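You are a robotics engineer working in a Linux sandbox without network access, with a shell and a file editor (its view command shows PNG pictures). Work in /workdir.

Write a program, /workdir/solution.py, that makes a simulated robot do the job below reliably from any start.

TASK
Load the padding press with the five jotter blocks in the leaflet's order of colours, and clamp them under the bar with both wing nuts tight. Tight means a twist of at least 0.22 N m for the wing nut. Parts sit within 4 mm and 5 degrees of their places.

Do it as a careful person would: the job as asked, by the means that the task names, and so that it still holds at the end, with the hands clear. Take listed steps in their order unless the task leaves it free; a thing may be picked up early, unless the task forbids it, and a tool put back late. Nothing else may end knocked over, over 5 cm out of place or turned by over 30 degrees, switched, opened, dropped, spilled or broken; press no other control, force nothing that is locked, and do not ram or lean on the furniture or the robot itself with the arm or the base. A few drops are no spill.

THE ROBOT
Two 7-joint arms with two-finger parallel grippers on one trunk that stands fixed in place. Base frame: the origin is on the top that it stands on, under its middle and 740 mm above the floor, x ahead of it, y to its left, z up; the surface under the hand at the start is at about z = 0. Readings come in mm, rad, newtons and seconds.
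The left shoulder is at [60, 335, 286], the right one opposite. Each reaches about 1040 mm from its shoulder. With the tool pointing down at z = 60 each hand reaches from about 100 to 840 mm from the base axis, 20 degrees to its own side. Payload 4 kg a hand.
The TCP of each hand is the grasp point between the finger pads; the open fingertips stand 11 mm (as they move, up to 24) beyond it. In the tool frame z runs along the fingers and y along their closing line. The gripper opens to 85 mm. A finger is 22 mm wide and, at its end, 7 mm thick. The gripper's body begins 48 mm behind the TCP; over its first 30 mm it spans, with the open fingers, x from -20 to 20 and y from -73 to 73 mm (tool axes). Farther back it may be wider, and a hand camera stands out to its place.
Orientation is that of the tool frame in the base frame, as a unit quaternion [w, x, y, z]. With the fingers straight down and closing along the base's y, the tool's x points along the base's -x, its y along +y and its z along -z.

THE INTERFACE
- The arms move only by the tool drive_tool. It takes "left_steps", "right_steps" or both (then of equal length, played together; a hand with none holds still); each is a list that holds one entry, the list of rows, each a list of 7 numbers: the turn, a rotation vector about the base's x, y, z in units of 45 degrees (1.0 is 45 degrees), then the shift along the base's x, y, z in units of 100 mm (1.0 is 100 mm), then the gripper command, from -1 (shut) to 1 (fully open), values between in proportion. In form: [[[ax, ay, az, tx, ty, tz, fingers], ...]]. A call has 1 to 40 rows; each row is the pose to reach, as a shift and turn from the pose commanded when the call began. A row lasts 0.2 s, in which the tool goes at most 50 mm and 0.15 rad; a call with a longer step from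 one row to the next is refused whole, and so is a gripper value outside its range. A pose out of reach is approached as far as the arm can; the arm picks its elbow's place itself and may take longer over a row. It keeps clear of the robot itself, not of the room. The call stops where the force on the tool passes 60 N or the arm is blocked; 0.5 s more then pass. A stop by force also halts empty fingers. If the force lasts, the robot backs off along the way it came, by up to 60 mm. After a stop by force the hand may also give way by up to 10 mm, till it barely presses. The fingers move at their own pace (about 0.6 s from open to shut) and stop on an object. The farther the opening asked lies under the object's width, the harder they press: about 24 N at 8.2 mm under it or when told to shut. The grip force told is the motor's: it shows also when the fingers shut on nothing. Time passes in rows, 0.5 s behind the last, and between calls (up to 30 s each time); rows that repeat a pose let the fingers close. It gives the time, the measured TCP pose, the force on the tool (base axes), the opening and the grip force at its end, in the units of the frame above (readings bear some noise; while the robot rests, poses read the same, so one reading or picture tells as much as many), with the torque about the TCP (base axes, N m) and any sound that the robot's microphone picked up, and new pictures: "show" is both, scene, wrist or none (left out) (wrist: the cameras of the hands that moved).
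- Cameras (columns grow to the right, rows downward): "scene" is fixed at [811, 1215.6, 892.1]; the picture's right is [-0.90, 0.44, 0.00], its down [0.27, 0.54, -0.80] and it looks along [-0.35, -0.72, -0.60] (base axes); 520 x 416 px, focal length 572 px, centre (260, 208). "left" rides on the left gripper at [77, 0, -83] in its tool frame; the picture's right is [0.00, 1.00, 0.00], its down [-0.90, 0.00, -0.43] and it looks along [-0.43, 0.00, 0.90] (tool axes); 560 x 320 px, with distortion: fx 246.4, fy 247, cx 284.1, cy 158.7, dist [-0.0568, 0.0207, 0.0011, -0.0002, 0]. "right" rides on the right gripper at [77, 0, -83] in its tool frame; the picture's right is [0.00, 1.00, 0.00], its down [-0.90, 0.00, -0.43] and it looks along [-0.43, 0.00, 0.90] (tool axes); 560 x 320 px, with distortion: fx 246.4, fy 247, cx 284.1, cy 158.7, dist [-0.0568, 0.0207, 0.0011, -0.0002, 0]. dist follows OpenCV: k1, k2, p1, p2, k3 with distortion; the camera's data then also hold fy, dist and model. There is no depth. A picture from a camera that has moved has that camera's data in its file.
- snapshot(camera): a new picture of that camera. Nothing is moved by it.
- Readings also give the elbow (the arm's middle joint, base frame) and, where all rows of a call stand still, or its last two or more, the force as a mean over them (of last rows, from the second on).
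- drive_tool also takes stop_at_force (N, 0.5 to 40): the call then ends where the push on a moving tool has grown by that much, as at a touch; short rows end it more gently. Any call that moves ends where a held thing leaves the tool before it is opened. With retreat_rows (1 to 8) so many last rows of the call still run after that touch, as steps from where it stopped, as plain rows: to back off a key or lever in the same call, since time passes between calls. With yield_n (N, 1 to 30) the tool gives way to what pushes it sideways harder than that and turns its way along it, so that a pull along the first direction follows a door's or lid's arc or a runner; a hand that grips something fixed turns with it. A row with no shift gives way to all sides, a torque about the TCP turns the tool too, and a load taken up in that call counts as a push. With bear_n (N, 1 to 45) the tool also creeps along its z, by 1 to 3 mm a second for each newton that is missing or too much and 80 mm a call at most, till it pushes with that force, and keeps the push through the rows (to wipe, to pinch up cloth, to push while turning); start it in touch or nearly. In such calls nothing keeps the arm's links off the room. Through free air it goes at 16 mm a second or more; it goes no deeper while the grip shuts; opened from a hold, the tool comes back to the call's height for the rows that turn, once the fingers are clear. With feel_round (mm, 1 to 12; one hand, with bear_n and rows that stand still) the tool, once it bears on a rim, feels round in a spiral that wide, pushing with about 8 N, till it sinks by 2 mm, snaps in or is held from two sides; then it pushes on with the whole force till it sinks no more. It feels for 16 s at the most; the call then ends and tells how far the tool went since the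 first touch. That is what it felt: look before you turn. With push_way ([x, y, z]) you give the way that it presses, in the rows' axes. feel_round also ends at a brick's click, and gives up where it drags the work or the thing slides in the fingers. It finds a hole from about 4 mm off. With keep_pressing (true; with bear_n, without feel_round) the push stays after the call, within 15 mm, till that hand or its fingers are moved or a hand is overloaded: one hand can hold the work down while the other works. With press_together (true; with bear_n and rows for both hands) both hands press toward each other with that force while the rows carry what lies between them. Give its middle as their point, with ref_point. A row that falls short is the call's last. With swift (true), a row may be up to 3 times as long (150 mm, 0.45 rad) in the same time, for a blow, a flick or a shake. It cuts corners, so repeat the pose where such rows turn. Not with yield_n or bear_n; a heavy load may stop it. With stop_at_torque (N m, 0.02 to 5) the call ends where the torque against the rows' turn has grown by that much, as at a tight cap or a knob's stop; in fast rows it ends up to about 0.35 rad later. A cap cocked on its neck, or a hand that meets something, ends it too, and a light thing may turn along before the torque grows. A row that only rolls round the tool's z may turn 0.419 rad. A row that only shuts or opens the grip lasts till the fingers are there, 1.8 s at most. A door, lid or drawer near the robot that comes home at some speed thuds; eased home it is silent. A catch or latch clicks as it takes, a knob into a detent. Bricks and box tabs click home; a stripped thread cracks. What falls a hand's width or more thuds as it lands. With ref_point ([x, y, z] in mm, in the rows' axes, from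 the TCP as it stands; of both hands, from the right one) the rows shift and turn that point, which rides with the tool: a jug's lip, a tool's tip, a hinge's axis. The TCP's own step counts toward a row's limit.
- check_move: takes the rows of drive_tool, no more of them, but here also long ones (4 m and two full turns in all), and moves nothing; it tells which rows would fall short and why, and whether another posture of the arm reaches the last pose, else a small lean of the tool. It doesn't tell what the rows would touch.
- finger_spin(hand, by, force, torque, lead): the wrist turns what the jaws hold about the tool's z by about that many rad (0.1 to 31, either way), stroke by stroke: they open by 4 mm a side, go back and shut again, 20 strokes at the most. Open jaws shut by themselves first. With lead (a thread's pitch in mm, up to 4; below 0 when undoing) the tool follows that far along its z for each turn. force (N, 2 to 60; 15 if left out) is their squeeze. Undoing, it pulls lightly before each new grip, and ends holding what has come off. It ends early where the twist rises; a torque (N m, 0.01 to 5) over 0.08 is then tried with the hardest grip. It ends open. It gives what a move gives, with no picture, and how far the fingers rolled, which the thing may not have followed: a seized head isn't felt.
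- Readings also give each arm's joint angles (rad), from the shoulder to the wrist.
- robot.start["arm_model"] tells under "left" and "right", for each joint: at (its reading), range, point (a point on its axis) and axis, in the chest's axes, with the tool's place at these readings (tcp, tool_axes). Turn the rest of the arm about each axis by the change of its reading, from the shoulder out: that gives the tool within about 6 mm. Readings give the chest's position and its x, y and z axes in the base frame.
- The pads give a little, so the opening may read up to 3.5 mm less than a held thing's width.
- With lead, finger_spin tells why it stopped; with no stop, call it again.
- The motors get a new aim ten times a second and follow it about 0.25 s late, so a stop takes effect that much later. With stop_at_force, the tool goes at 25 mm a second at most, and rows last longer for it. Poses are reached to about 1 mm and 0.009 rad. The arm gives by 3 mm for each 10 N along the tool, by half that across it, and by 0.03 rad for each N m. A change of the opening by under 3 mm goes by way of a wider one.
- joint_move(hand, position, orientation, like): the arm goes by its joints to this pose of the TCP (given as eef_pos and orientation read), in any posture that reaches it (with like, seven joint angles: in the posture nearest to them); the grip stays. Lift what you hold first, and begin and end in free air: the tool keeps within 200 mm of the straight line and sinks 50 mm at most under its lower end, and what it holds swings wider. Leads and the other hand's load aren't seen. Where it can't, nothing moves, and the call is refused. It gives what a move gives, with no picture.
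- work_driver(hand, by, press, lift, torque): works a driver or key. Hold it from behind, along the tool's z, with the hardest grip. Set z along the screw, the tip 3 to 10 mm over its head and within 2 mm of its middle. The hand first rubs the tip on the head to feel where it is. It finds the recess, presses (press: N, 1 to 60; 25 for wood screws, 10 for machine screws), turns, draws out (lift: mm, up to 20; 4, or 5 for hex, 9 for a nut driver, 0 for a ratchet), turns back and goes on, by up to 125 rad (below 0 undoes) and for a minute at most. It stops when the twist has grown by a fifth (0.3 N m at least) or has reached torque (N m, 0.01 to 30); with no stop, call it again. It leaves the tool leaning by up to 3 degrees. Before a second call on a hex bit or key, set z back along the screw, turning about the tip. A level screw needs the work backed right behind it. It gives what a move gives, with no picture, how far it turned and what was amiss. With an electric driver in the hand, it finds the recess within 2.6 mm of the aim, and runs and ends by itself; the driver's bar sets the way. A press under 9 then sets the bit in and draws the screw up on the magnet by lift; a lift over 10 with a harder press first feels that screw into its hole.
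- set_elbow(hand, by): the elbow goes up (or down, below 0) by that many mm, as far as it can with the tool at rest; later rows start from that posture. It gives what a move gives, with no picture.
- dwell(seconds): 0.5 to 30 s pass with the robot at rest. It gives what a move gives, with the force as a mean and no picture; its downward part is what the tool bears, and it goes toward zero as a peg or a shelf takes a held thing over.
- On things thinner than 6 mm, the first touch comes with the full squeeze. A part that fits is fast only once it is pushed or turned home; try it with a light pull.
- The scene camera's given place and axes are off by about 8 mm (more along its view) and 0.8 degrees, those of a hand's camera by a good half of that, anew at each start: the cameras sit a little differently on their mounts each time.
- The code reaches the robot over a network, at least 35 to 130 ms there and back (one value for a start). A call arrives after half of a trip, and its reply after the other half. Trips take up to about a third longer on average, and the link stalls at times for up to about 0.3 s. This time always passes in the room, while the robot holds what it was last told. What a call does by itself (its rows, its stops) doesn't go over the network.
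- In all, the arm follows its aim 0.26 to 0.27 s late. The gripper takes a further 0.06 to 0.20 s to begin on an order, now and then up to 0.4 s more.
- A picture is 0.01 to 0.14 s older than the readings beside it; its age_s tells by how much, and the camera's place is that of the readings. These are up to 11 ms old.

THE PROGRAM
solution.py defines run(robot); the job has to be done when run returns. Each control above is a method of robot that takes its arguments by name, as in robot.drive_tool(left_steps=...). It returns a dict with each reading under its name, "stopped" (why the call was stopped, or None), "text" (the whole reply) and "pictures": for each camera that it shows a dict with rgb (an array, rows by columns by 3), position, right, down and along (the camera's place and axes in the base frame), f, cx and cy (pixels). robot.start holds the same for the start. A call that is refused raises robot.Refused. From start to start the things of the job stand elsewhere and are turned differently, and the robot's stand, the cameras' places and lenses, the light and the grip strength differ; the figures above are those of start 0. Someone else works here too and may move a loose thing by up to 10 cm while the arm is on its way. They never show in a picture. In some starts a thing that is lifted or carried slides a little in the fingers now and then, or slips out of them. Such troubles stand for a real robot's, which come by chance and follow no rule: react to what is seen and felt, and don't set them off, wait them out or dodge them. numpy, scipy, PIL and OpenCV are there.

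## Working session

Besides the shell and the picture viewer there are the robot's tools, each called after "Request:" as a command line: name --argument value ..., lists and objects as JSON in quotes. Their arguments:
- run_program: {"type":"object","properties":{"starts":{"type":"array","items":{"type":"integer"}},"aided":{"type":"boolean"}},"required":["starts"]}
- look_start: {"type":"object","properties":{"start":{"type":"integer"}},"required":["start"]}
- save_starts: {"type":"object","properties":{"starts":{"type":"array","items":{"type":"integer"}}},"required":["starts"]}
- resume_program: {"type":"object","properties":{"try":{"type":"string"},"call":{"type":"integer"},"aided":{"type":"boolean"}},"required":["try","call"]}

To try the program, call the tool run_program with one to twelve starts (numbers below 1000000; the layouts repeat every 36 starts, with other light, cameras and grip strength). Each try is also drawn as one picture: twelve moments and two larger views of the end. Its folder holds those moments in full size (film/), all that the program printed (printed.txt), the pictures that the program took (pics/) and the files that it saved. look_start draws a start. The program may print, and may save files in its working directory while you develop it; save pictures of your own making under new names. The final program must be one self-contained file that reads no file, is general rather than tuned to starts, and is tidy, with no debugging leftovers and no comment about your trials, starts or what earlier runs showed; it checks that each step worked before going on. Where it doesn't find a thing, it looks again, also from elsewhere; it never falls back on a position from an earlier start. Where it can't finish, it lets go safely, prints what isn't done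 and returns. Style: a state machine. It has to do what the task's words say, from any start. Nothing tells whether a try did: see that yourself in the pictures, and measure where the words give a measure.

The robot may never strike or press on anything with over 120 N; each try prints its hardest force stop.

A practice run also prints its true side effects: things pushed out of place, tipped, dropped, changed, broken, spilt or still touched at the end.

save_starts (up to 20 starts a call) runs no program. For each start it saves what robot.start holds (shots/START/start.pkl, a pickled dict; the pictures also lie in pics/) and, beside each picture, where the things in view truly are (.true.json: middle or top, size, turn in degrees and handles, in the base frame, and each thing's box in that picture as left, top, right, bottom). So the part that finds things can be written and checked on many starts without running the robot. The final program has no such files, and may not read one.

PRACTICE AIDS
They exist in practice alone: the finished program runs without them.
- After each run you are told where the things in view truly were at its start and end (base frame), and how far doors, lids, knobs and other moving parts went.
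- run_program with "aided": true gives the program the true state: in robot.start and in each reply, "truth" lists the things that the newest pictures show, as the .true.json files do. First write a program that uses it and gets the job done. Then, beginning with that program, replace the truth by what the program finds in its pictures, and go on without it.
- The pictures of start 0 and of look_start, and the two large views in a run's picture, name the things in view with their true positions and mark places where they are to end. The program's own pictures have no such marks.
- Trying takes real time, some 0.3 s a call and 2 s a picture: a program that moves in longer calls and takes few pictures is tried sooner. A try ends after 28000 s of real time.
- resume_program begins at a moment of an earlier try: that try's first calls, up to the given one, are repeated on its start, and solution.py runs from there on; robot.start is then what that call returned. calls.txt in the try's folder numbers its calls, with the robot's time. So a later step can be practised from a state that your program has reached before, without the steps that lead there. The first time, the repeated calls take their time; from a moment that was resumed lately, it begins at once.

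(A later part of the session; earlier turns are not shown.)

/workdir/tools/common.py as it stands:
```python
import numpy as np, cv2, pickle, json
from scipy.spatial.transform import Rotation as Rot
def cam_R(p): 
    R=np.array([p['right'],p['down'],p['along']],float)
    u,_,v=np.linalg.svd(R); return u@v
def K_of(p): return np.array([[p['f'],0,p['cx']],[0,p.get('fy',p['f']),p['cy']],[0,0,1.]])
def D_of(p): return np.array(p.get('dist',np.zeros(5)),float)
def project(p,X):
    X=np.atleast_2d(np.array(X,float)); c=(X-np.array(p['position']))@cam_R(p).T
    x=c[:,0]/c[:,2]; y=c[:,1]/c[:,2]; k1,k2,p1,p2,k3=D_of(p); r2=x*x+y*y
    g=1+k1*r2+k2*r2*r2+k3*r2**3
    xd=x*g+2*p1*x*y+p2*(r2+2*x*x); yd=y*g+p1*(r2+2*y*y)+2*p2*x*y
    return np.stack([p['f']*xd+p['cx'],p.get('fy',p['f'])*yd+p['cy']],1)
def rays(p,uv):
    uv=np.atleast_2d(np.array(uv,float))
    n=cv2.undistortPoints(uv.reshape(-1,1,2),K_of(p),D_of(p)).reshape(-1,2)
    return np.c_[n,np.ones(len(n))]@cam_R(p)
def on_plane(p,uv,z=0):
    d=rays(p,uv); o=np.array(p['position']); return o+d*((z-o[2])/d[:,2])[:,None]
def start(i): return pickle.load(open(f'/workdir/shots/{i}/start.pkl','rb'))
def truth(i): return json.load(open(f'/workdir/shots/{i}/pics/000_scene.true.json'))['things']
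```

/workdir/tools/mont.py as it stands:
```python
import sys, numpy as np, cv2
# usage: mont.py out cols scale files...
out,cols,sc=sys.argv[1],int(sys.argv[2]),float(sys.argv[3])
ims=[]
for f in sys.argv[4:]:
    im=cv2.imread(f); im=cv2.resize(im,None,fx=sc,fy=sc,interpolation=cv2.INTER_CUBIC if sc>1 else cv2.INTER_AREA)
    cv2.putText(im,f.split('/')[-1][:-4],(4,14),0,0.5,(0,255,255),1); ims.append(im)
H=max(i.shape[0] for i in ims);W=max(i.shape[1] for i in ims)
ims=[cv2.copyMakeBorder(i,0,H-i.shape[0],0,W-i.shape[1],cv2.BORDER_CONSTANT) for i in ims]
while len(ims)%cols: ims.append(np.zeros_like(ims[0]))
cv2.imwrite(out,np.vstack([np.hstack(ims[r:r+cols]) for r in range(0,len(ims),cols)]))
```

View /workdir/view/a.png

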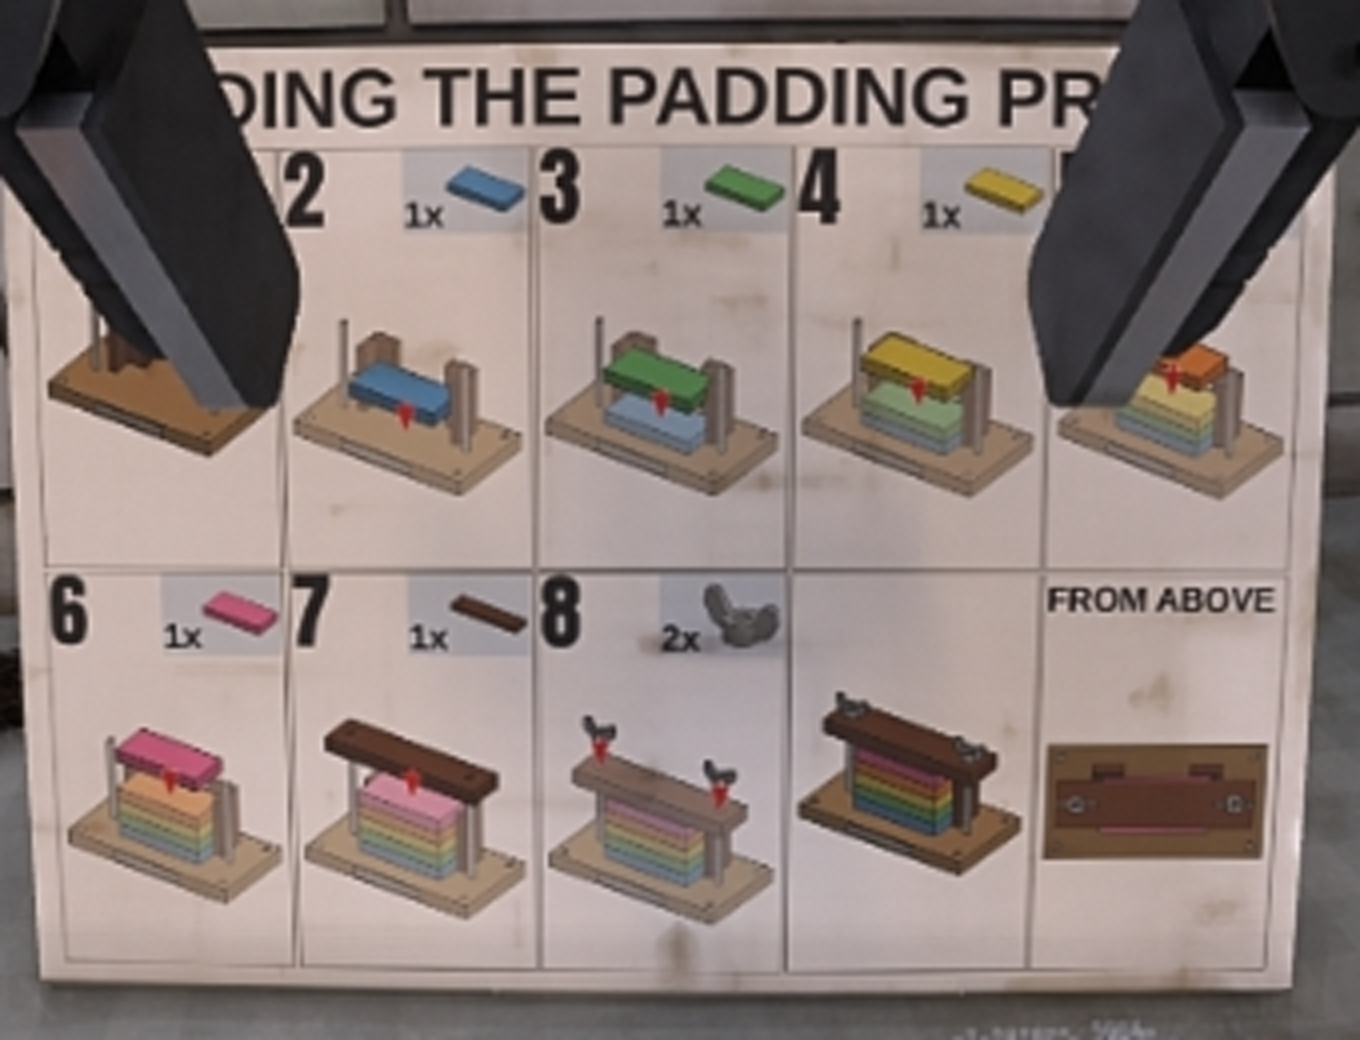

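View /workdir/view/b.png

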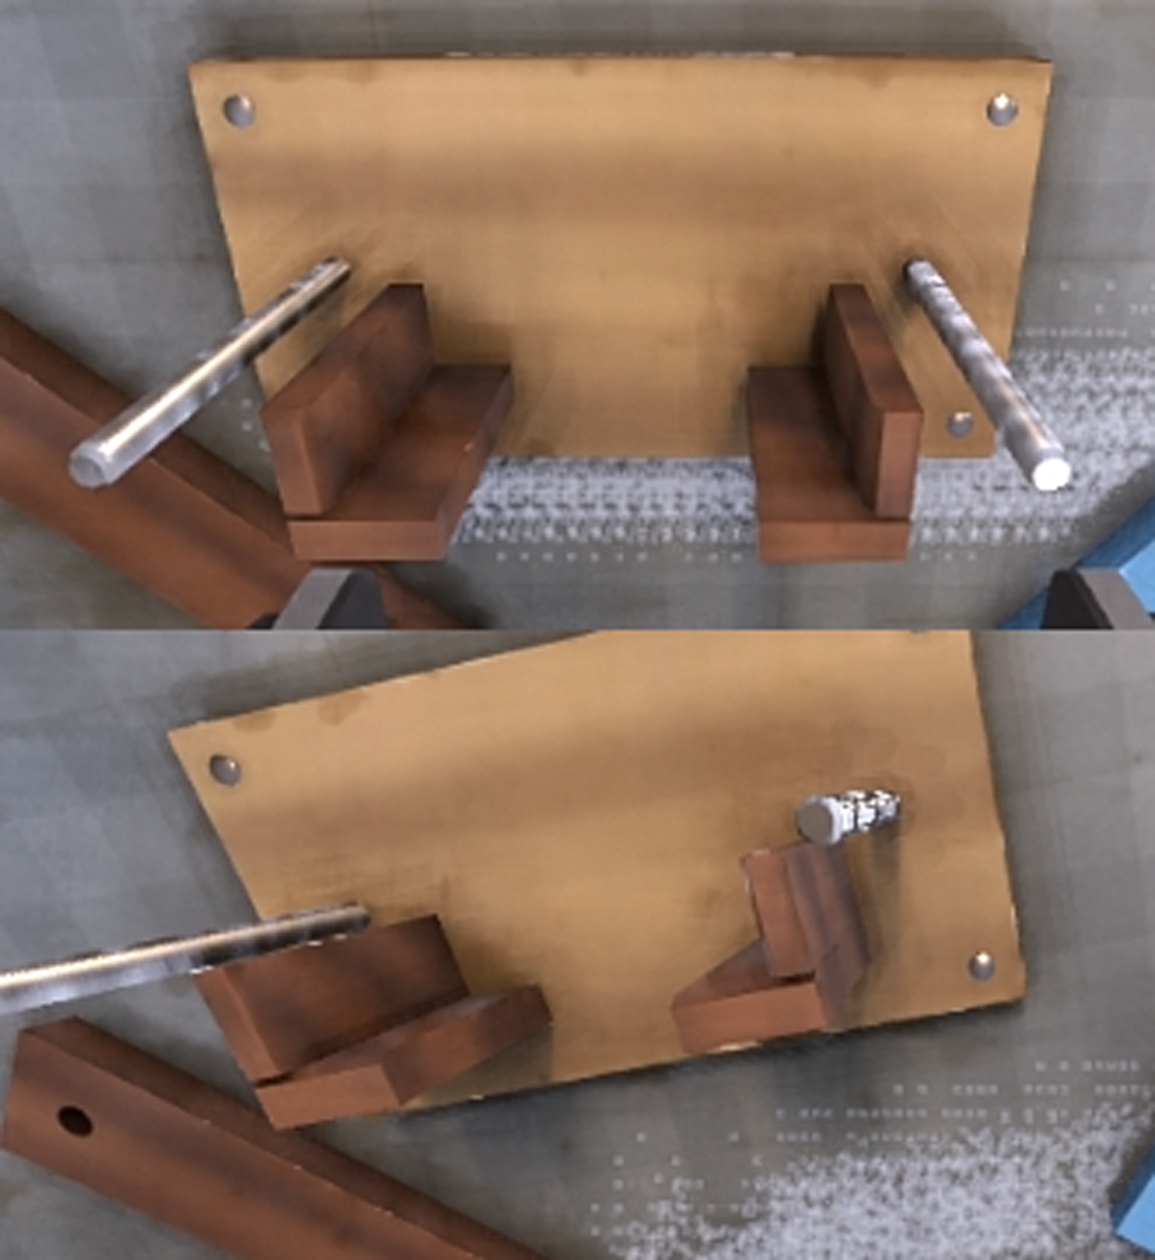

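```bash
cd /workdir && python3 - <<'E'
import sys; sys.path.insert(0,'tools')
from common import *
np.set_printoptions(suppress=True,precision=1)
sh=pickle.load(open('runs/004_start0/shots.pkl','rb'))
A,B=sh[1][0],sh[3][0]
pts={'screwA':((238,109),(225,769)),'screwC':((959,423),(981,965)),'cornA':((189,63),(168,733)),'cornC':((993,457),(1025,997)),
'studRtop':((1051,472),(817,821)),'studRbase':((915,270),(888,803)),'studLbase':((338,268),(358,913)),
'Rb1':((758,521),(672,1008)),'Rb2':((909,521),(817,982)),'Rb3':((905,559),(828,1030)),'Rb4':((759,561),(687,1054)),
'Rs1':((885,412),(742,858)),'Rs2':((921,412),(782,850)),'Rs3':((912,517),(813,973)),'Rs4':((876,517),(772,978)),
'Lb1':((289,521),(257,1086)),'Lb2':((440,521),(381,1066)),'Lb3':((443,560),(398,1103)),'Lb4':((295,559),(276,1131)),'Lsbase':((421,284),(437,915)),'Lbbase':((512,366),(541,987))}
def tri(vs):
    M=np.zeros((3,3));b=np.zeros(3)
    for p,uv in vs:
        d=rays(p,uv)[0];d/=np.linalg.norm(d);P=np.eye(3)-np.outer(d,d);M+=P;b+=P@p['position']
    return np.linalg.solve(M,b)
X={}
for k,(a,b) in pts.items():
    a=(80+(a[0]+.5)/3.5-.5,50+(a[1]+.5)/3.5-.5);b=((b[0]+.5)/3.5-.5,(b[1]-630+.5)/3.5-.5)
    X[k]=tri([(A,a),(B,b)])
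c=(X['studRbase']+X['studLbase'])/2; ex=X['studRbase']-X['studLbase']; ex[2]=0; ex/=np.linalg.norm(ex); ey=np.cross([0,0,1],ex)
print(c,np.degrees(np.arctan2(ex[1],ex[0])))
for k,x in X.items(): print(k,x,np.array([(x-c)@ex,(x-c)@ey,x[2]]))
# leaflets rectified
ims=[]
for i in range(36):
    s=start(i); t=[x for x in truth(i) if x['name']=='leaflet']
    if not t: ims.append(np.zeros((140,210,3),np.uint8)); continue
    t=t[0]; a=np.radians(t['yaw']); ex=np.array([np.cos(a),np.sin(a),0]); ey=np.cross([0,0,1],ex); c=np.array(t['centre']);c[2]=0
    u,v=np.meshgrid(np.linspace(-215,215,210),np.linspace(1.02,-.02,140))
    P=c+u[...,None]*ex+(-96+v[...,None]*140)*ey+v[...,None]*np.array([0,0,265.])
    p=s['pictures']['scene']; uv=project(p,P.reshape(-1,3)).reshape(140,210,2).astype(np.float32)
    ims.append(cv2.remap(p['rgb'],uv[...,0],uv[...,1],cv2.INTER_CUBIC))
M=np.vstack([np.hstack(ims[r*6:r*6+6]) for r in range(6)])
cv2.imwrite('view/a.png',M[...,::-1])
E
```

```text
[299.  195.9  25.9] 44.79587079223738
screwA [198.9 156.6  25.7] [-98.7  42.6  25.7]
screwC [401.8 230.6  25.6] [ 97.4 -47.8  25.6]
cornA [183.3 156.8  24.9] [-109.6   53.8   24.9]
cornC [417.8 230.7  26.6] [108.9 -59.   26.6]
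studRtop [356.  251.9 131.4] [ 79.9  -0.4 131.4]
studRbase [355.5 252.   25.6] [79.7  0.  25.6]
studLbase [242.5 139.8  26.3] [-79.7  -0.   26.3]
Rb1 [345.  197.6 100.7] [ 33.8 -31.2 100.7]
Rb2 [367.9 220.  100.2] [ 65.9 -31.5 100.2]
Rb3 [375.1 212.7 100. ] [ 65.9 -41.7 100. ]
Rb4 [352.4 190.6 101.2] [ 34.2 -41.3 101.2]
Rs1 [343.2 233.5 102.3] [ 57.9  -4.5 102.3]
Rs2 [348.9 238.7 101.1] [ 65.6  -4.8 101.1]
Rs3 [366.4 221.6 102. ] [ 65.9 -29.2 102. ]
Rs4 [359.9 216.6 103.7] [ 57.9 -28.2 103.7]
Lb1 [274.5 128.2 102.3] [-65.1 -30.8 102.3]
Lb2 [297.2 150.3 102.4] [-33.4 -31.1 102.4]
Lb3 [303.5 144.1 103.4] [-33.3 -40.  103.4]
Lb4 [280.9 119.3 101.5] [-66.8 -41.6 101.5]
Lsbase [261.7 151.9  25.1] [-57.5  -5.   25.1]
Lbbase [295.8 149.7  24.4] [-34.8 -30.6  24.4]
```

View /workdir/view/a.png

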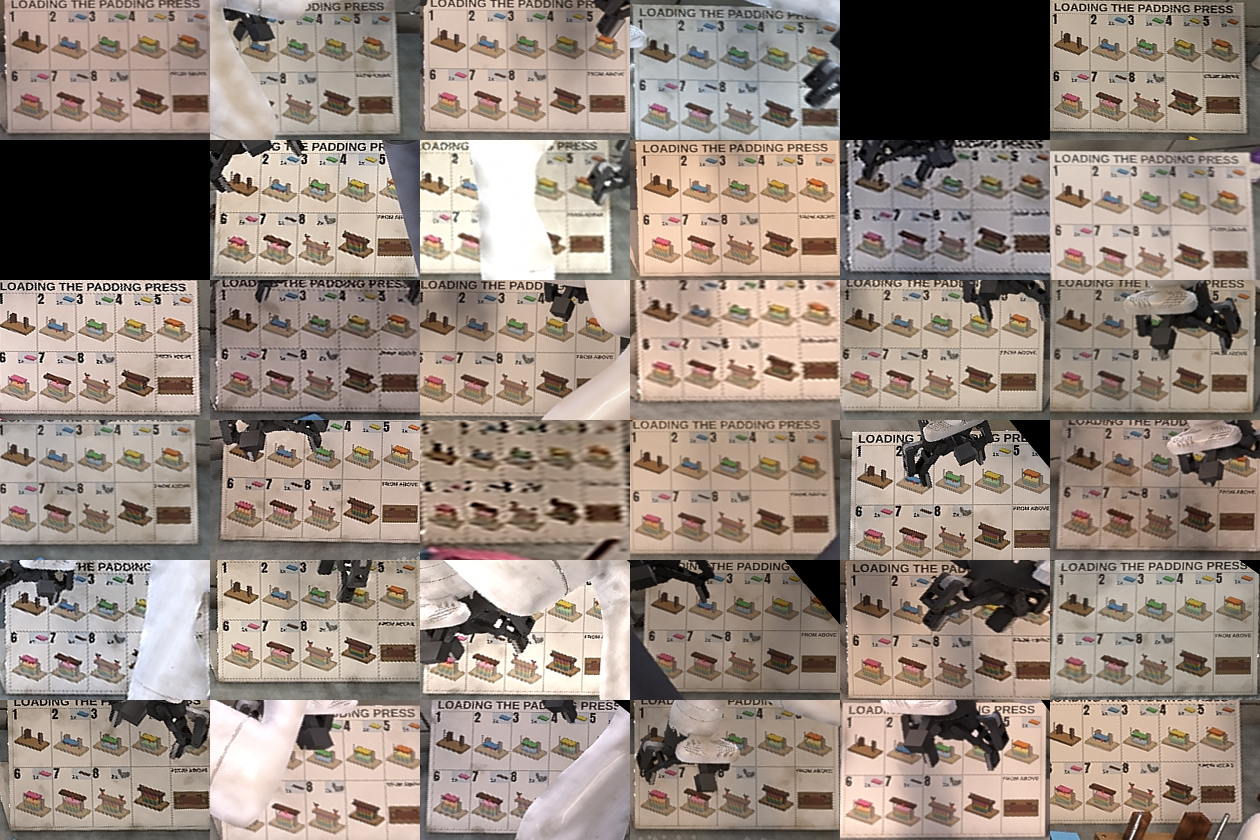

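```bash
cd /workdir && pip list 2>/dev/null | head -40; which gcc g++ cc; cat > solution.py <<'E'
import numpy as np, pickle
from scipy.spatial.transform import Rotation as Rot
def qR(q): return Rot.from_quat([q[1],q[2],q[3],q[0]]).as_matrix()
def Rq(R):
    q=Rot.from_matrix(R).as_quat(); return [q[3],q[0],q[1],q[2]]
def down(yaw,pitch=0): return Rot.from_euler('z',yaw,degrees=True).as_matrix()@np.diag([-1.,1,-1])@Rot.from_euler('y',pitch,degrees=True).as_matrix()
def run(robot):
    st=dict(robot.start)
    shots=[]
    def move(h,p,R,g=1,show=None):
        nonlocal st
        p0=np.array(st[h+'_eef_pos']);R0=qR(st[h+'_orientation'])
        rv=Rot.from_matrix(R@R0.T).as_rotvec(); d=np.array(p)-p0
        n=int(max(np.linalg.norm(d)/45,np.linalg.norm(rv)/.14))+1
        rows=[list(rv*k/n/(np.pi/4))+list(d*k/n/100)+[g] for k in range(1,n+1)]
        rows+= [rows[-1]]*3
        st=robot.drive_tool(**{h+'_steps':[rows]})
        print(h,p,st[h+'_eef_pos'],st[h+'_orientation'],st['stopped'],st[h+'_grip_width'],st['text'][:st['text'].find('time:')])
    def snap(h):
        r=robot.snapshot(camera=h); shots.append((r['pictures'][h],st))
    move('right',[371,-150,400],down(0))
    move('right',[400,-50,420],down(90,-64.5))
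    move('left',[400,170,270],down(0)); snap('right')
    move('left',[400,170,270],down(0),g=55/42.5-1); snap('right'); snap('left')
    move('left',[400,170,270],down(90),g=55/42.5-1); snap('right')
    move('left',[400,170,270],down(90),g=1); snap('right'); snap('left')
    move('left',[400,170,270],down(90),g=-1); snap('right'); snap('left')
    move('left',[400,170,270],down(0),g=-1); snap('right')
    for k in range(3): move('left',[400,170,270],down(0),g=1)
    for k in range(3): move('left',[401,170,270],down(0),g=1)
    for k in range(3): move('left',[400.5,170.5,269.5],down(0.5),g=1)
    move('right',[350,-50,420],down(180-20,-64.5)); snap('right')
    def chk(h,rows):
        r=robot.check_move(**{h+'_steps':[rows]}); print(r)
    chk('left',[[0,0,0,-1,0,0,1],[0,0,0,-2,0,0,1],[0,0,0,-3,0,0,1],[0,0,0,-4,0,0,1],[0,0,0,-4,-1,0,1],[0,0,0,-4,-2,0,1]])
    chk('left',[[0,0,0,1,0,0,1]])
    chk('left',[[0,0,0,5,0,0,1]])
    chk('left',[[0,0,2,0,0,0,1],[0,0,3.9,0,0,0,1]])
    chk('left',[[0,0,-2,0,0,0,1],[0,0,-3.9,0,0,0,1]])
    print({k:v for k,v in st.items()})
    pickle.dump(shots,open('shots.pkl','wb'))
E
```

```text
which: no gcc in (/usr/local/sbin:/usr/local/bin:/usr/sbin:/usr/bin:/sbin:/bin)
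which: no g++ in (/usr/local/sbin:/usr/local/bin:/usr/sbin:/usr/bin:/sbin:/bin)
which: no cc in (/usr/local/sbin:/usr/local/bin:/usr/sbin:/usr/bin:/sbin:/bin)
```

Request:
run_program --starts '[0]'

```text
start 0: the program ran to its end; ended at 37 s after 33 calls; force stops 0; side effects: none; picture: runs/005_start0/film.png
truly, at the start (base frame, mm): jotter block middle [513.0, 239.0, 8.0], turned -83.0 degrees; jotter block middle [67.0, 194.0, 8.0], turned -44.0 degrees; jotter block middle [376.0, 432.0, 8.0], turned 81.0 degrees; jotter block middle [615.0, 385.0, 8.0], turned 140.0 degrees; jotter block middle [528.0, 535.0, 8.0], turned 12.0 degrees; pressing bar middle [267.0, 22.0, 9.0], turned -178.0 degrees; wing nut middle [241.0, -149.0, 11.0], turned -87.0 degrees; leaflet middle [589.0, 5.0, 133.0], turned -145.0 degrees
truly, at the end (base frame, mm): jotter block middle [513.0, 239.0, 8.0], turned -83.0 degrees; jotter block middle [67.0, 194.0, 8.0], turned -44.0 degrees; jotter block middle [376.0, 432.0, 8.0], turned 81.0 degrees; jotter block middle [615.0, 385.0, 8.0], turned 140.0 degrees; jotter block middle [528.0, 535.0, 8.0], turned 12.0 degrees; pressing bar middle [267.0, 22.0, 9.0], turned -178.0 degrees; wing nut middle [241.0, -149.0, 11.0], turned -87.0 degrees; wing nut middle [12.0, -134.0, 11.0], turned -121.0 degrees; leaflet middle [589.0, 5.0, 133.0], turned -145.0 degrees
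 shoulder); short by 1.0 mm and 0.838 rad; another posture of the arm reaches the last pose)', 'pictures': {}}
{'stopped': None, 'text': 'every row is in reach', 'every row is in reach': '', 'pictures': {}}
{'stopped': 'stopped in row 3 (right hand): the arm was blocked (upper arm on something outside); the commanded pose is now the measured one', 'text': "time: 36.0\nleft_eef_pos: [400.2, 169.9, 269.1]\nleft_orientation: [0.0, -0.004, 1.0, 0.0]\nleft_ft_force: [0.7, -0.7, 0.1]\nleft_moment: [0.03, -0.01, 0.0]\nleft_grip_width: 84.9\nleft_grip_force: 0.1\nleft_joint angles: [1.356, 0.969, 1.984, 1.784, -0.88, 1.777, -2.52]\nleft_elbow: [147.8, -10.4, 519.6]\nright_eef_pos: [378.4, -119.2, 407.0]\nright_orientation: [0.123, -0.218, 0.96, 0.128]\nright_ft_force: [0.5, -0.4, 1.0]\nright_moment: [0.05, 0.0, 0.03]\nright_grip_width: 85.1\nright_grip_force: 0.0\nright_joint angles: [-0.667, 0.705, -2.084, 1.639, 0.738, 1.501, 2.25]\nright_elbow: [260.7, -507.4, 610.2]\nright joints allow a turn about the tool's z of: [6.283, -1.222]\nthe right upper arm leant on something, up to 50 N\nchest position: [-0.2, 0.0, 285.8]\nchest axes: [[1.0, 0.0, 0.0], [0.0, 1.0, 0.0], [0.0, 0.0, 1.0]]\nhardest press of base, trunk or arm so far: 40 N\nstops so far: 2\nstopped in row 3 (right hand): the arm was blocked (upper arm on something outside); the commanded pose is now the measured one", 'time': 36.0, 'left_eef_pos': [400.2, 169.9, 269.1], 'left_orientation': [0.0, -0.004, 1.0, 0.0], 'left_ft_force': [0.7, -0.7, 0.1], 'left_moment': [0.03, -0.01, 0.0], 'left_grip_width': 84.9, 'left_grip_force': 0.1, 'left_joint angles': [1.356, 0.969, 1.984, 1.784, -0.88, 1.777, -2.52], 'left_elbow': [147.8, -10.4, 519.6], 'right_eef_pos': [378.4, -119.2, 407.0], 'right_orientation': [0.123, -0.218, 0.96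, 0.128], 'right_ft_force': [0.5, -0.4, 1.0], 'right_moment': [0.05, 0.0, 0.03], 'right_grip_width': 85.1, 'right_grip_force': 0.0, 'right_joint angles': [-0.667, 0.705, -2.084, 1.639, 0.738, 1.501, 2.25], 'right_elbow': [260.7, -507.4, 610.2], "right joints allow a turn about the tool's z of": [6.283, -1.222], 'the right upper arm leant on something, up to 50 N': '', 'chest position': [-0.2, 0.0, 285.8], 'chest axes': [[1.0, 0.0, 0.0], [0.0, 1.0, 0.0], [0.0, 0.0, 1.0]], 'hardest press of base, trunk or arm so far': '40 N', 'stops so far': 2, 'stopped in row 3 (right hand)': 'the arm was blocked (upper arm on something outside); the commanded pose is now the measured one', 'pictures': {}}
```

```bash
cd /workdir && head -n -1 runs/005_start0/printed.txt | cut -c1-900; python3 tools/mont.py view/a.png 3 1 $(ls runs/005_start0/pics/*.png | grep -v 000_) runs/005_start0/film/11*
```

```text
right [371, -150, 400] [370.7, -150.1, 398.8] [0.0, 0.0, 1.0, 0.0] None 85.1 
right [400, -50, 420] [379.2, -122.0, 405.0] [0.118, -0.187, 0.969, 0.111] stopped in row 6 (right hand): the arm was blocked (upper arm on something outside); the commanded pose is now the measured one 85.1 
left [400, 170, 270] [400.9, 170.7, 267.4] [0.0, 0.0, 1.0, 0.0] None 85.3 
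left [400, 170, 270] [399.9, 168.9, 270.6] [0.0, 0.0, 1.0, 0.0] None 55.1 
left [400, 170, 270] [398.7, 171.9, 270.0] [0.0, -0.368, 0.93, -0.001] None 55.1 
left [400, 170, 270] [398.2, 172.6, 270.3] [0.0, -0.368, 0.93, -0.001] None 85.3 
left [400, 170, 270] [397.9, 173.9, 270.1] [0.002, -0.374, 0.927, -0.003] None 0.1 
left [400, 170, 270] [399.8, 169.9, 270.2] [0.001, 0.001, 1.0, -0.003] None 0.1 
left [400, 170, 270] [400.1, 170.1, 269.7] [-0.002, 0.0, 1.0, 0.004] None 84.9 
left [400, 170, 270] [400.0, 169.9, 270.8] [0.001, 0.0, 1.0, -0.003] None 84.9 
left [400, 170, 270] [399.7, 170.4, 269.5] [0.003, 0.0, 1.0, 0.002] None 84.9 
left [401, 170, 270] [400.5, 170.2, 269.4] [-0.003, 0.0, 1.0, -0.001] None 84.9 
left [401, 170, 270] [401.5, 168.7, 271.1] [0.0, 0.0, 1.0, 0.0] None 84.9 
left [401, 170, 270] [400.7, 170.8, 269.6] [0.0, 0.0, 1.0, 0.0] None 84.9 
left [400.5, 170.5, 269.5] [400.7, 170.8, 269.5] [0.0, -0.004, 1.0, 0.0] None 84.9 
left [400.5, 170.5, 269.5] [400.7, 170.8, 269.6] [0.0, -0.004, 1.0, 0.0] None 84.9 
left [400.5, 170.5, 269.5] [400.2, 169.9, 269.1] [0.0, -0.004, 1.0, 0.0] None 84.9 
right [350, -50, 420] [378.4, -119.2, 407.0] [0.123, -0.218, 0.96, 0.128] stopped in row 3 (right hand): the arm was blocked (upper arm on something outside); the commanded pose is now the measured one 85.1 
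{'stopped': None, 'text': "left hand would fall short: row 4, 5, 6 (row 4: the arm would meet the robot's body; short by 90.0 mm and 0.0 rad; no clear posture reaches the last pose from here; it does with the tool turned by [0.0, 0.262, 0.0] rad about the base axes)", 'left hand would fall short': "row 4, 5, 6 (row 4: the arm would meet the robot's body; short by 90.0 mm and 0.0 rad; no clear posture reaches the last pose from here; it does with the tool turned by [0.0, 0.262, 0.0] rad about the base axes)", 'pictures': {}}
{'stopped': None, 'text': 'every row is in reach', 'every row is in reach': '', 'pictures': {}}
{'stopped': None, 'text': 'left hand would fall short: row 1 (row 1: joint 6, 7 at its end (1 is at the shoulder); short by 216.0 mm and 0.0 rad; no clear posture reaches the last pose from here)', 'left hand would fall short': 'row 1 (row 1: joint 6, 7 at its end (1 is at the shoulder); short by 216.0 mm and 0.0 rad; no clear posture reaches the last pose from here)', 'pictures': {}}
{'stopped': None, 'text': 'left hand would fall short: row 1, 2 (row 1: joint 6, 7 at its end (1 is at the shoulder); short by 1.0 mm and 0.838 rad; another posture of the arm reaches the last pose)', 'left hand would fall short': 'row 1, 2 (row 1: joint 6, 7 at its end (1 is at the shoulder); short by 1.0 mm and 0.838 rad; another posture of the arm reaches the last pose)', 'pictures': {}}
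{'stopped': None, 'text': 'every row is in reach', 'every row is in reach': '', 'pictures': {}}
```

View /workdir/view/a.png

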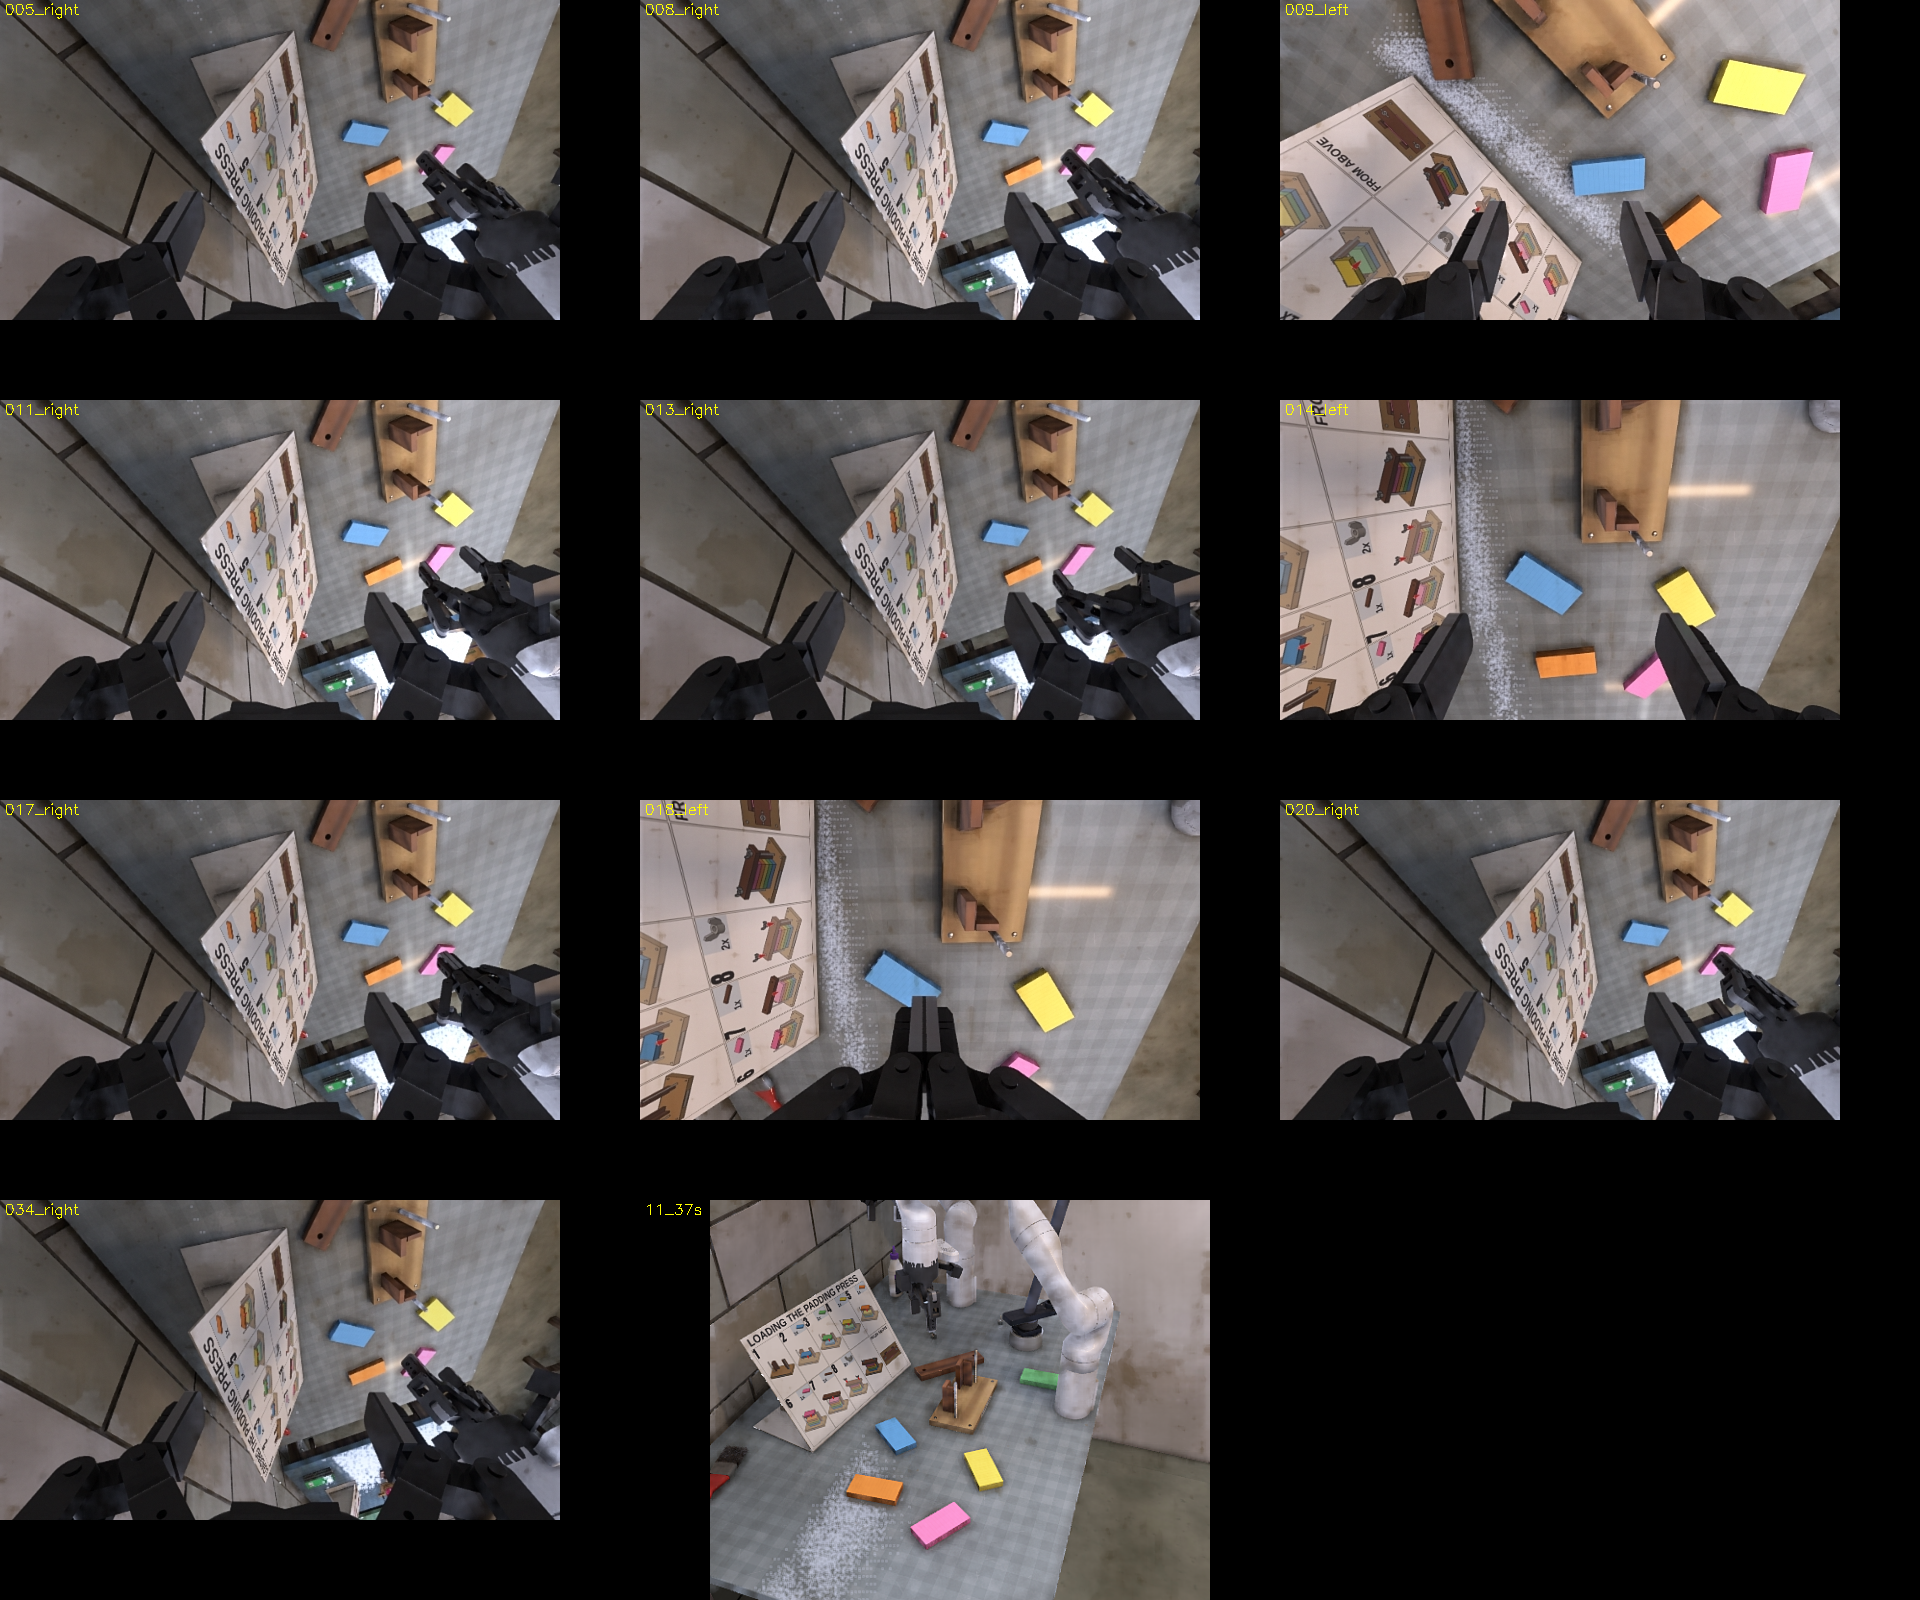

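```bash
cd /workdir && python3 - <<'E'
import sys; sys.path.insert(0,'tools')
from common import *
np.set_printoptions(suppress=True,precision=1,linewidth=150)
import importlib
for m in ['torch','sklearn','numba','matplotlib','mujoco','skimage']:
    try: importlib.import_module(m); print(m,'yes')
    except Exception as e: print(m,'no')
# zero-configuration geometry of the arm model
for i in [0,1,5]:
  s=start(i)
  for h in ['left','right']:
    m=s['arm_model'][h]; P=np.array(m['point']);A=np.array(m['axis']);q=np.array(m['at']); tcp=np.array(m['tcp']); T=np.array(m['tool_axes'])
    pts=np.vstack([P,tcp]); ax=np.vstack([A,T])
    for j in range(6,-1,-1):
        R=Rot.from_rotvec(-q[j]*A[j]/np.linalg.norm(A[j])).as_matrix()
        pts[j+1:]=(pts[j+1:]-P[j])@R.T+P[j]; ax[j+1:]=ax[j+1:]@R.T
    print(i,h,pts.round(1).tolist()); 
    if i==0: print(ax.round(3).tolist())
# the pole, seen in scene pictures
ims=[]
for i in [20,10,15,24]:
    p=start(i)['pictures']['scene']; im=cv2.resize(p['rgb'],None,fx=2,fy=2,interpolation=cv2.INTER_CUBIC)
    for x in (0,-100,-200):
      for z in range(0,1100,100):
        u=project(p,[x,0,z])[0]*2+.5; cv2.circle(im,(int(u[0]),int(u[1])),2,(255,255 if x==0 else 0,255 if x==-200 else 0),-1)
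    u=project(p,[-100,0,500])[0]*2; x0=int(np.clip(u[0]-190,0,1040-380)); ims.append(im[:760,x0:x0+380])
cv2.imwrite('view/a.png',np.hstack(ims)[...,::-1])
E
```

```text
torch no
sklearn no
numba no
matplotlib no
mujoco yes
skimage no
0 left [[60.0, 330.0, -128.3], [60.0, 335.4, 0.0], [60.0, 341.8, 210.5], [59.9, 335.4, 420.8], [59.9, 329.0, 629.2], [59.9, 328.8, 735.1], [59.9, 328.6, 902.5], [59.8, 328.5, 1044.6]]
[[0.0, 0.0, -1.0], [-0.0, 1.0, 0.0], [-0.0, -0.0, 1.0], [0.0, 1.0, 0.0], [-0.0, 0.0, 1.0], [-0.0, 1.0, 0.0], [-0.0, -0.0, 1.0], [-1.0, -0.0, -0.0], [0.0, -1.0, -0.0], [-0.0, -0.0, 1.0]]
0 right [[60.0, -330.0, -128.3], [60.0, -335.4, 0.0], [60.0, -341.8, 210.4], [60.0, -335.4, 420.8], [60.0, -329.0, 629.3], [60.0, -328.9, 735.2], [60.1, -328.7, 902.6], [60.1, -328.7, 1044.7]]
[[0.0, 0.0, 1.0], [-0.0, 1.0, 0.0], [-0.0, 0.0, -1.0], [-0.0, 1.0, 0.0], [0.0, 0.0, -1.0], [-0.0, 1.0, 0.0], [0.0, 0.0, -1.0], [-1.0, -0.0, -0.0], [0.0, -1.0, -0.0], [-0.0, -0.0, 1.0]]
1 left [[60.0, 330.0, -128.3], [60.0, 335.4, 0.0], [60.0, 341.8, 210.4], [60.0, 335.4, 420.8], [60.0, 329.0, 629.3], [60.0, 328.8, 735.1], [60.0, 328.6, 902.5], [60.0, 328.6, 1044.6]]
1 right [[60.0, -330.0, -128.3], [60.0, -335.4, -0.0], [60.0, -341.7, 210.4], [60.1, -335.4, 420.8], [60.0, -329.0, 629.1], [60.1, -328.8, 735.1], [60.1, -328.6, 902.5], [60.1, -328.6, 1044.6]]
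5 left [[60.0, 330.0, -128.3], [60.1, 335.4, 0.0], [60.1, 341.7, 210.4], [60.1, 335.4, 420.7], [60.0, 329.0, 629.1], [60.0, 328.9, 735.0], [60.1, 328.7, 902.5], [60.1, 328.8, 1044.5]]
5 right [[60.0, -330.0, -128.3], [60.0, -335.3, 0.0], [59.9, -341.8, 210.4], [59.9, -335.4, 420.8], [59.9, -329.0, 629.3], [60.0, -328.8, 735.1], [59.9, -328.7, 902.5], [59.9, -328.6, 1044.6]]
```

View /workdir/view/a.png

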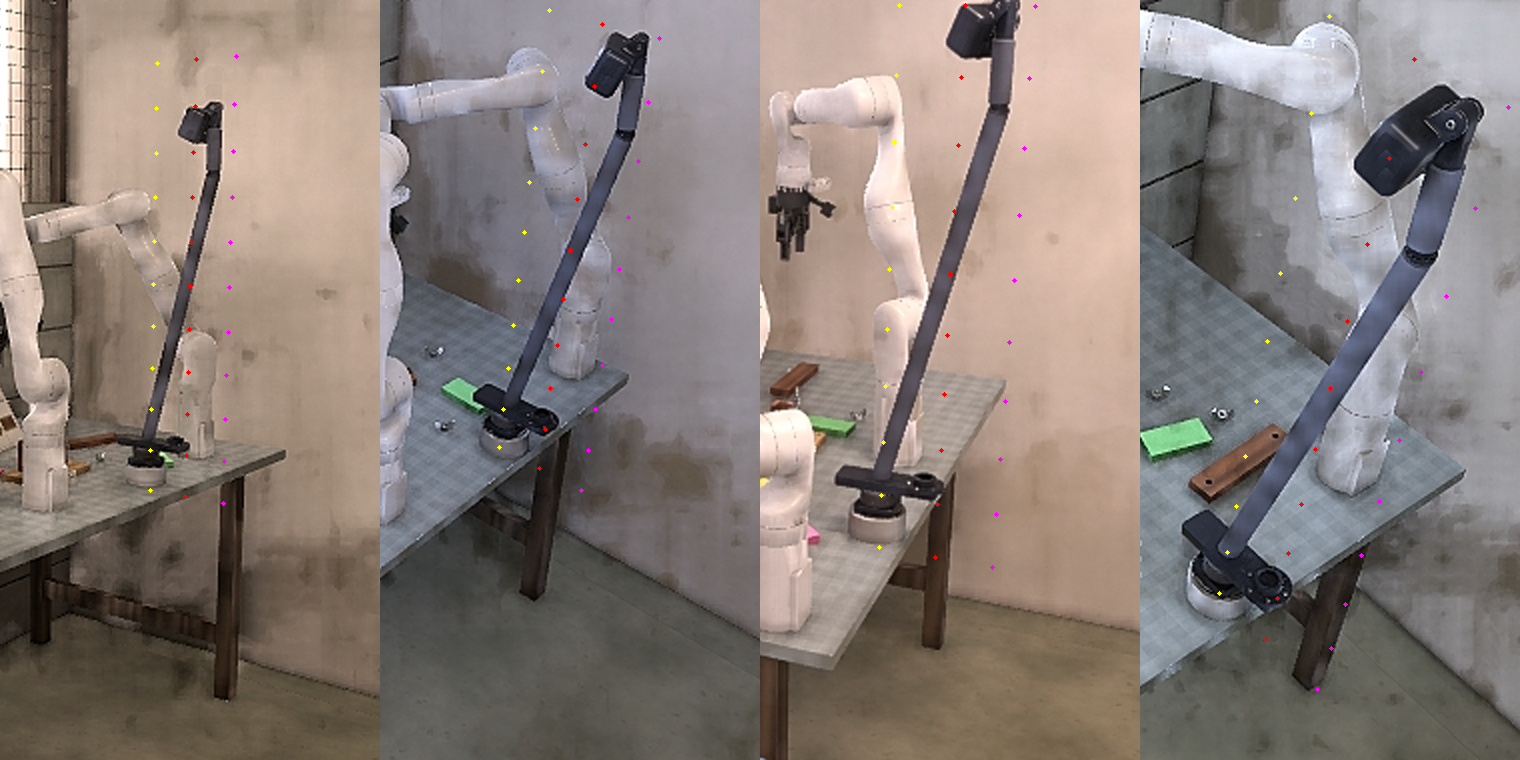

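```bash
cd /workdir && cat > tools/colstat.py <<'E'
import sys; sys.path.insert(0,'tools')
from common import *
np.set_printoptions(suppress=True,precision=2,linewidth=150)
def table_ref(p):
    H,W=p['rgb'].shape[:2]; u,v=np.meshgrid(np.arange(0,W,4),np.arange(0,H,4)); uv=np.c_[u.ravel(),v.ravel()]
    d=rays(p,uv); X=on_plane(p,uv,0); c=p['rgb'][uv[:,1],uv[:,0]].astype(float)
    ok=(d[:,2]<0)&(np.hypot(X[:,0]-250,X[:,1])<600)&(c.min(1)>45)&(c.max(1)<240)&((c.max(1)-c.min(1))/(c.max(1)+1)<.3)
    c=c[ok]; rg=np.log(c[:,0]/c[:,1]); t=np.percentile(rg,30)
    return np.median(c[np.abs(rg-t)<.02],0)
out={}
for i in range(36):
    s=start(i)
    for cam,p in s['pictures'].items():
        th=json.load(open(f'shots/{i}/pics/000_{cam}.true.json'))['things']
        bl=[t for t in th if t['name']=='jotter block']
        ref=table_ref(p); out.setdefault('table',[]).append(np.r_[ref,np.log(ref[0]/ref[1]),np.log(ref[2]/ref[1]),0])
        if len(bl)<5: continue
        for n,t in zip(['blue','green','yellow','orange','pink','bar'],bl+[t for t in th if t['name']=='pressing bar']):
            if 'box' not in t: continue
            c=np.array(t['centre']);c[2]*=2; u=project(p,c)[0].round().astype(int)
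            if not(3<u[0]<p['rgb'].shape[1]-3 and 3<u[1]<p['rgb'].shape[0]-3): continue
            col=np.median(p['rgb'][u[1]-1:u[1]+2,u[0]-1:u[0]+2].reshape(-1,3),0)+1
            if (col.max()-col.min())/col.max()<.2 or col.max()<55: continue
            r=np.log(col/ref); out.setdefault(n,[]).append(np.r_[col,r[0]-r[1],r[2]-r[1],r.mean()])
for n,v in out.items():
    v=np.array(v); print(n,len(v)); print(np.percentile(v,[3,15,50,85,97],axis=0).T.round(2).tolist())
E
python3 tools/colstat.py; python3 tools/mont.py view/a.png 4 0.7 $(for i in 4 6 8 11 20 24 25 30; do echo shots/$i/pics/000_left.png shots/$i/pics/000_right.png; done)
```

```text
table 108
[[97.0, 107.0, 127.0, 153.0, 165.79], [96.0, 105.05, 125.5, 149.0, 169.16], [89.63, 103.0, 121.0, 146.95, 166.79], [-0.07, -0.02, 0.03, 0.06, 0.08], [-0.1, -0.07, -0.03, 0.03, 0.07], [0.0, 0.0, 0.0, 0.0, 0.0]]
blue 75
[[79.66, 92.1, 108.0, 129.0, 149.78], [105.52, 137.0, 156.0, 182.5, 207.46], [134.04, 175.0, 199.0, 228.7, 251.12], [-0.44, -0.42, -0.4, -0.36, -0.19], [0.16, 0.23, 0.26, 0.28, 0.29], [-0.23, 0.05, 0.21, 0.31, 0.38]]
green 35
[[98.02, 104.5, 124.0, 147.0, 178.76], [131.26, 153.4, 182.0, 211.8, 254.62], [84.04, 91.2, 117.0, 140.8, 172.72], [-0.42, -0.41, -0.39, -0.35, -0.3], [-0.53, -0.49, -0.43, -0.38, -0.33], [-0.15, -0.02, 0.11, 0.19, 0.27]]
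yellow 58
[[199.1, 215.0, 242.0, 256.0, 256.0], [164.97, 185.65, 216.0, 249.8, 256.0], [58.26, 71.55, 94.0, 141.8, 170.74], [-0.05, 0.01, 0.09, 0.13, 0.15], [-1.01, -0.93, -0.81, -0.54, -0.34], [0.06, 0.14, 0.29, 0.37, 0.47]]
orange 68
[[138.08, 196.0, 233.5, 255.95, 256.0], [105.01, 115.1, 143.0, 184.75, 214.99], [50.0, 58.05, 70.5, 101.9, 135.0], [0.14, 0.28, 0.45, 0.51, 0.55], [-0.85, -0.77, -0.69, -0.48, -0.28], [-0.36, -0.11, 0.07, 0.24, 0.3]]
pink 45
[[175.04, 227.8, 252.0, 255.4, 256.0], [112.56, 125.6, 145.0, 156.4, 185.52], [133.32, 166.6, 188.0, 216.6, 230.72], [0.3, 0.39, 0.53, 0.6, 0.64], [0.2, 0.27, 0.29, 0.31, 0.33], [-0.06, 0.23, 0.38, 0.47, 0.54]]
bar 47
[[83.0, 86.0, 105.0, 125.2, 148.1], [52.38, 55.0, 68.0, 86.2, 96.24], [36.0, 40.0, 51.0, 62.0, 73.0], [0.34, 0.4, 0.42, 0.45, 0.47], [-0.35, -0.33, -0.29, -0.25, -0.21], [-0.87, -0.71, -0.51, -0.37, -0.29]]
```

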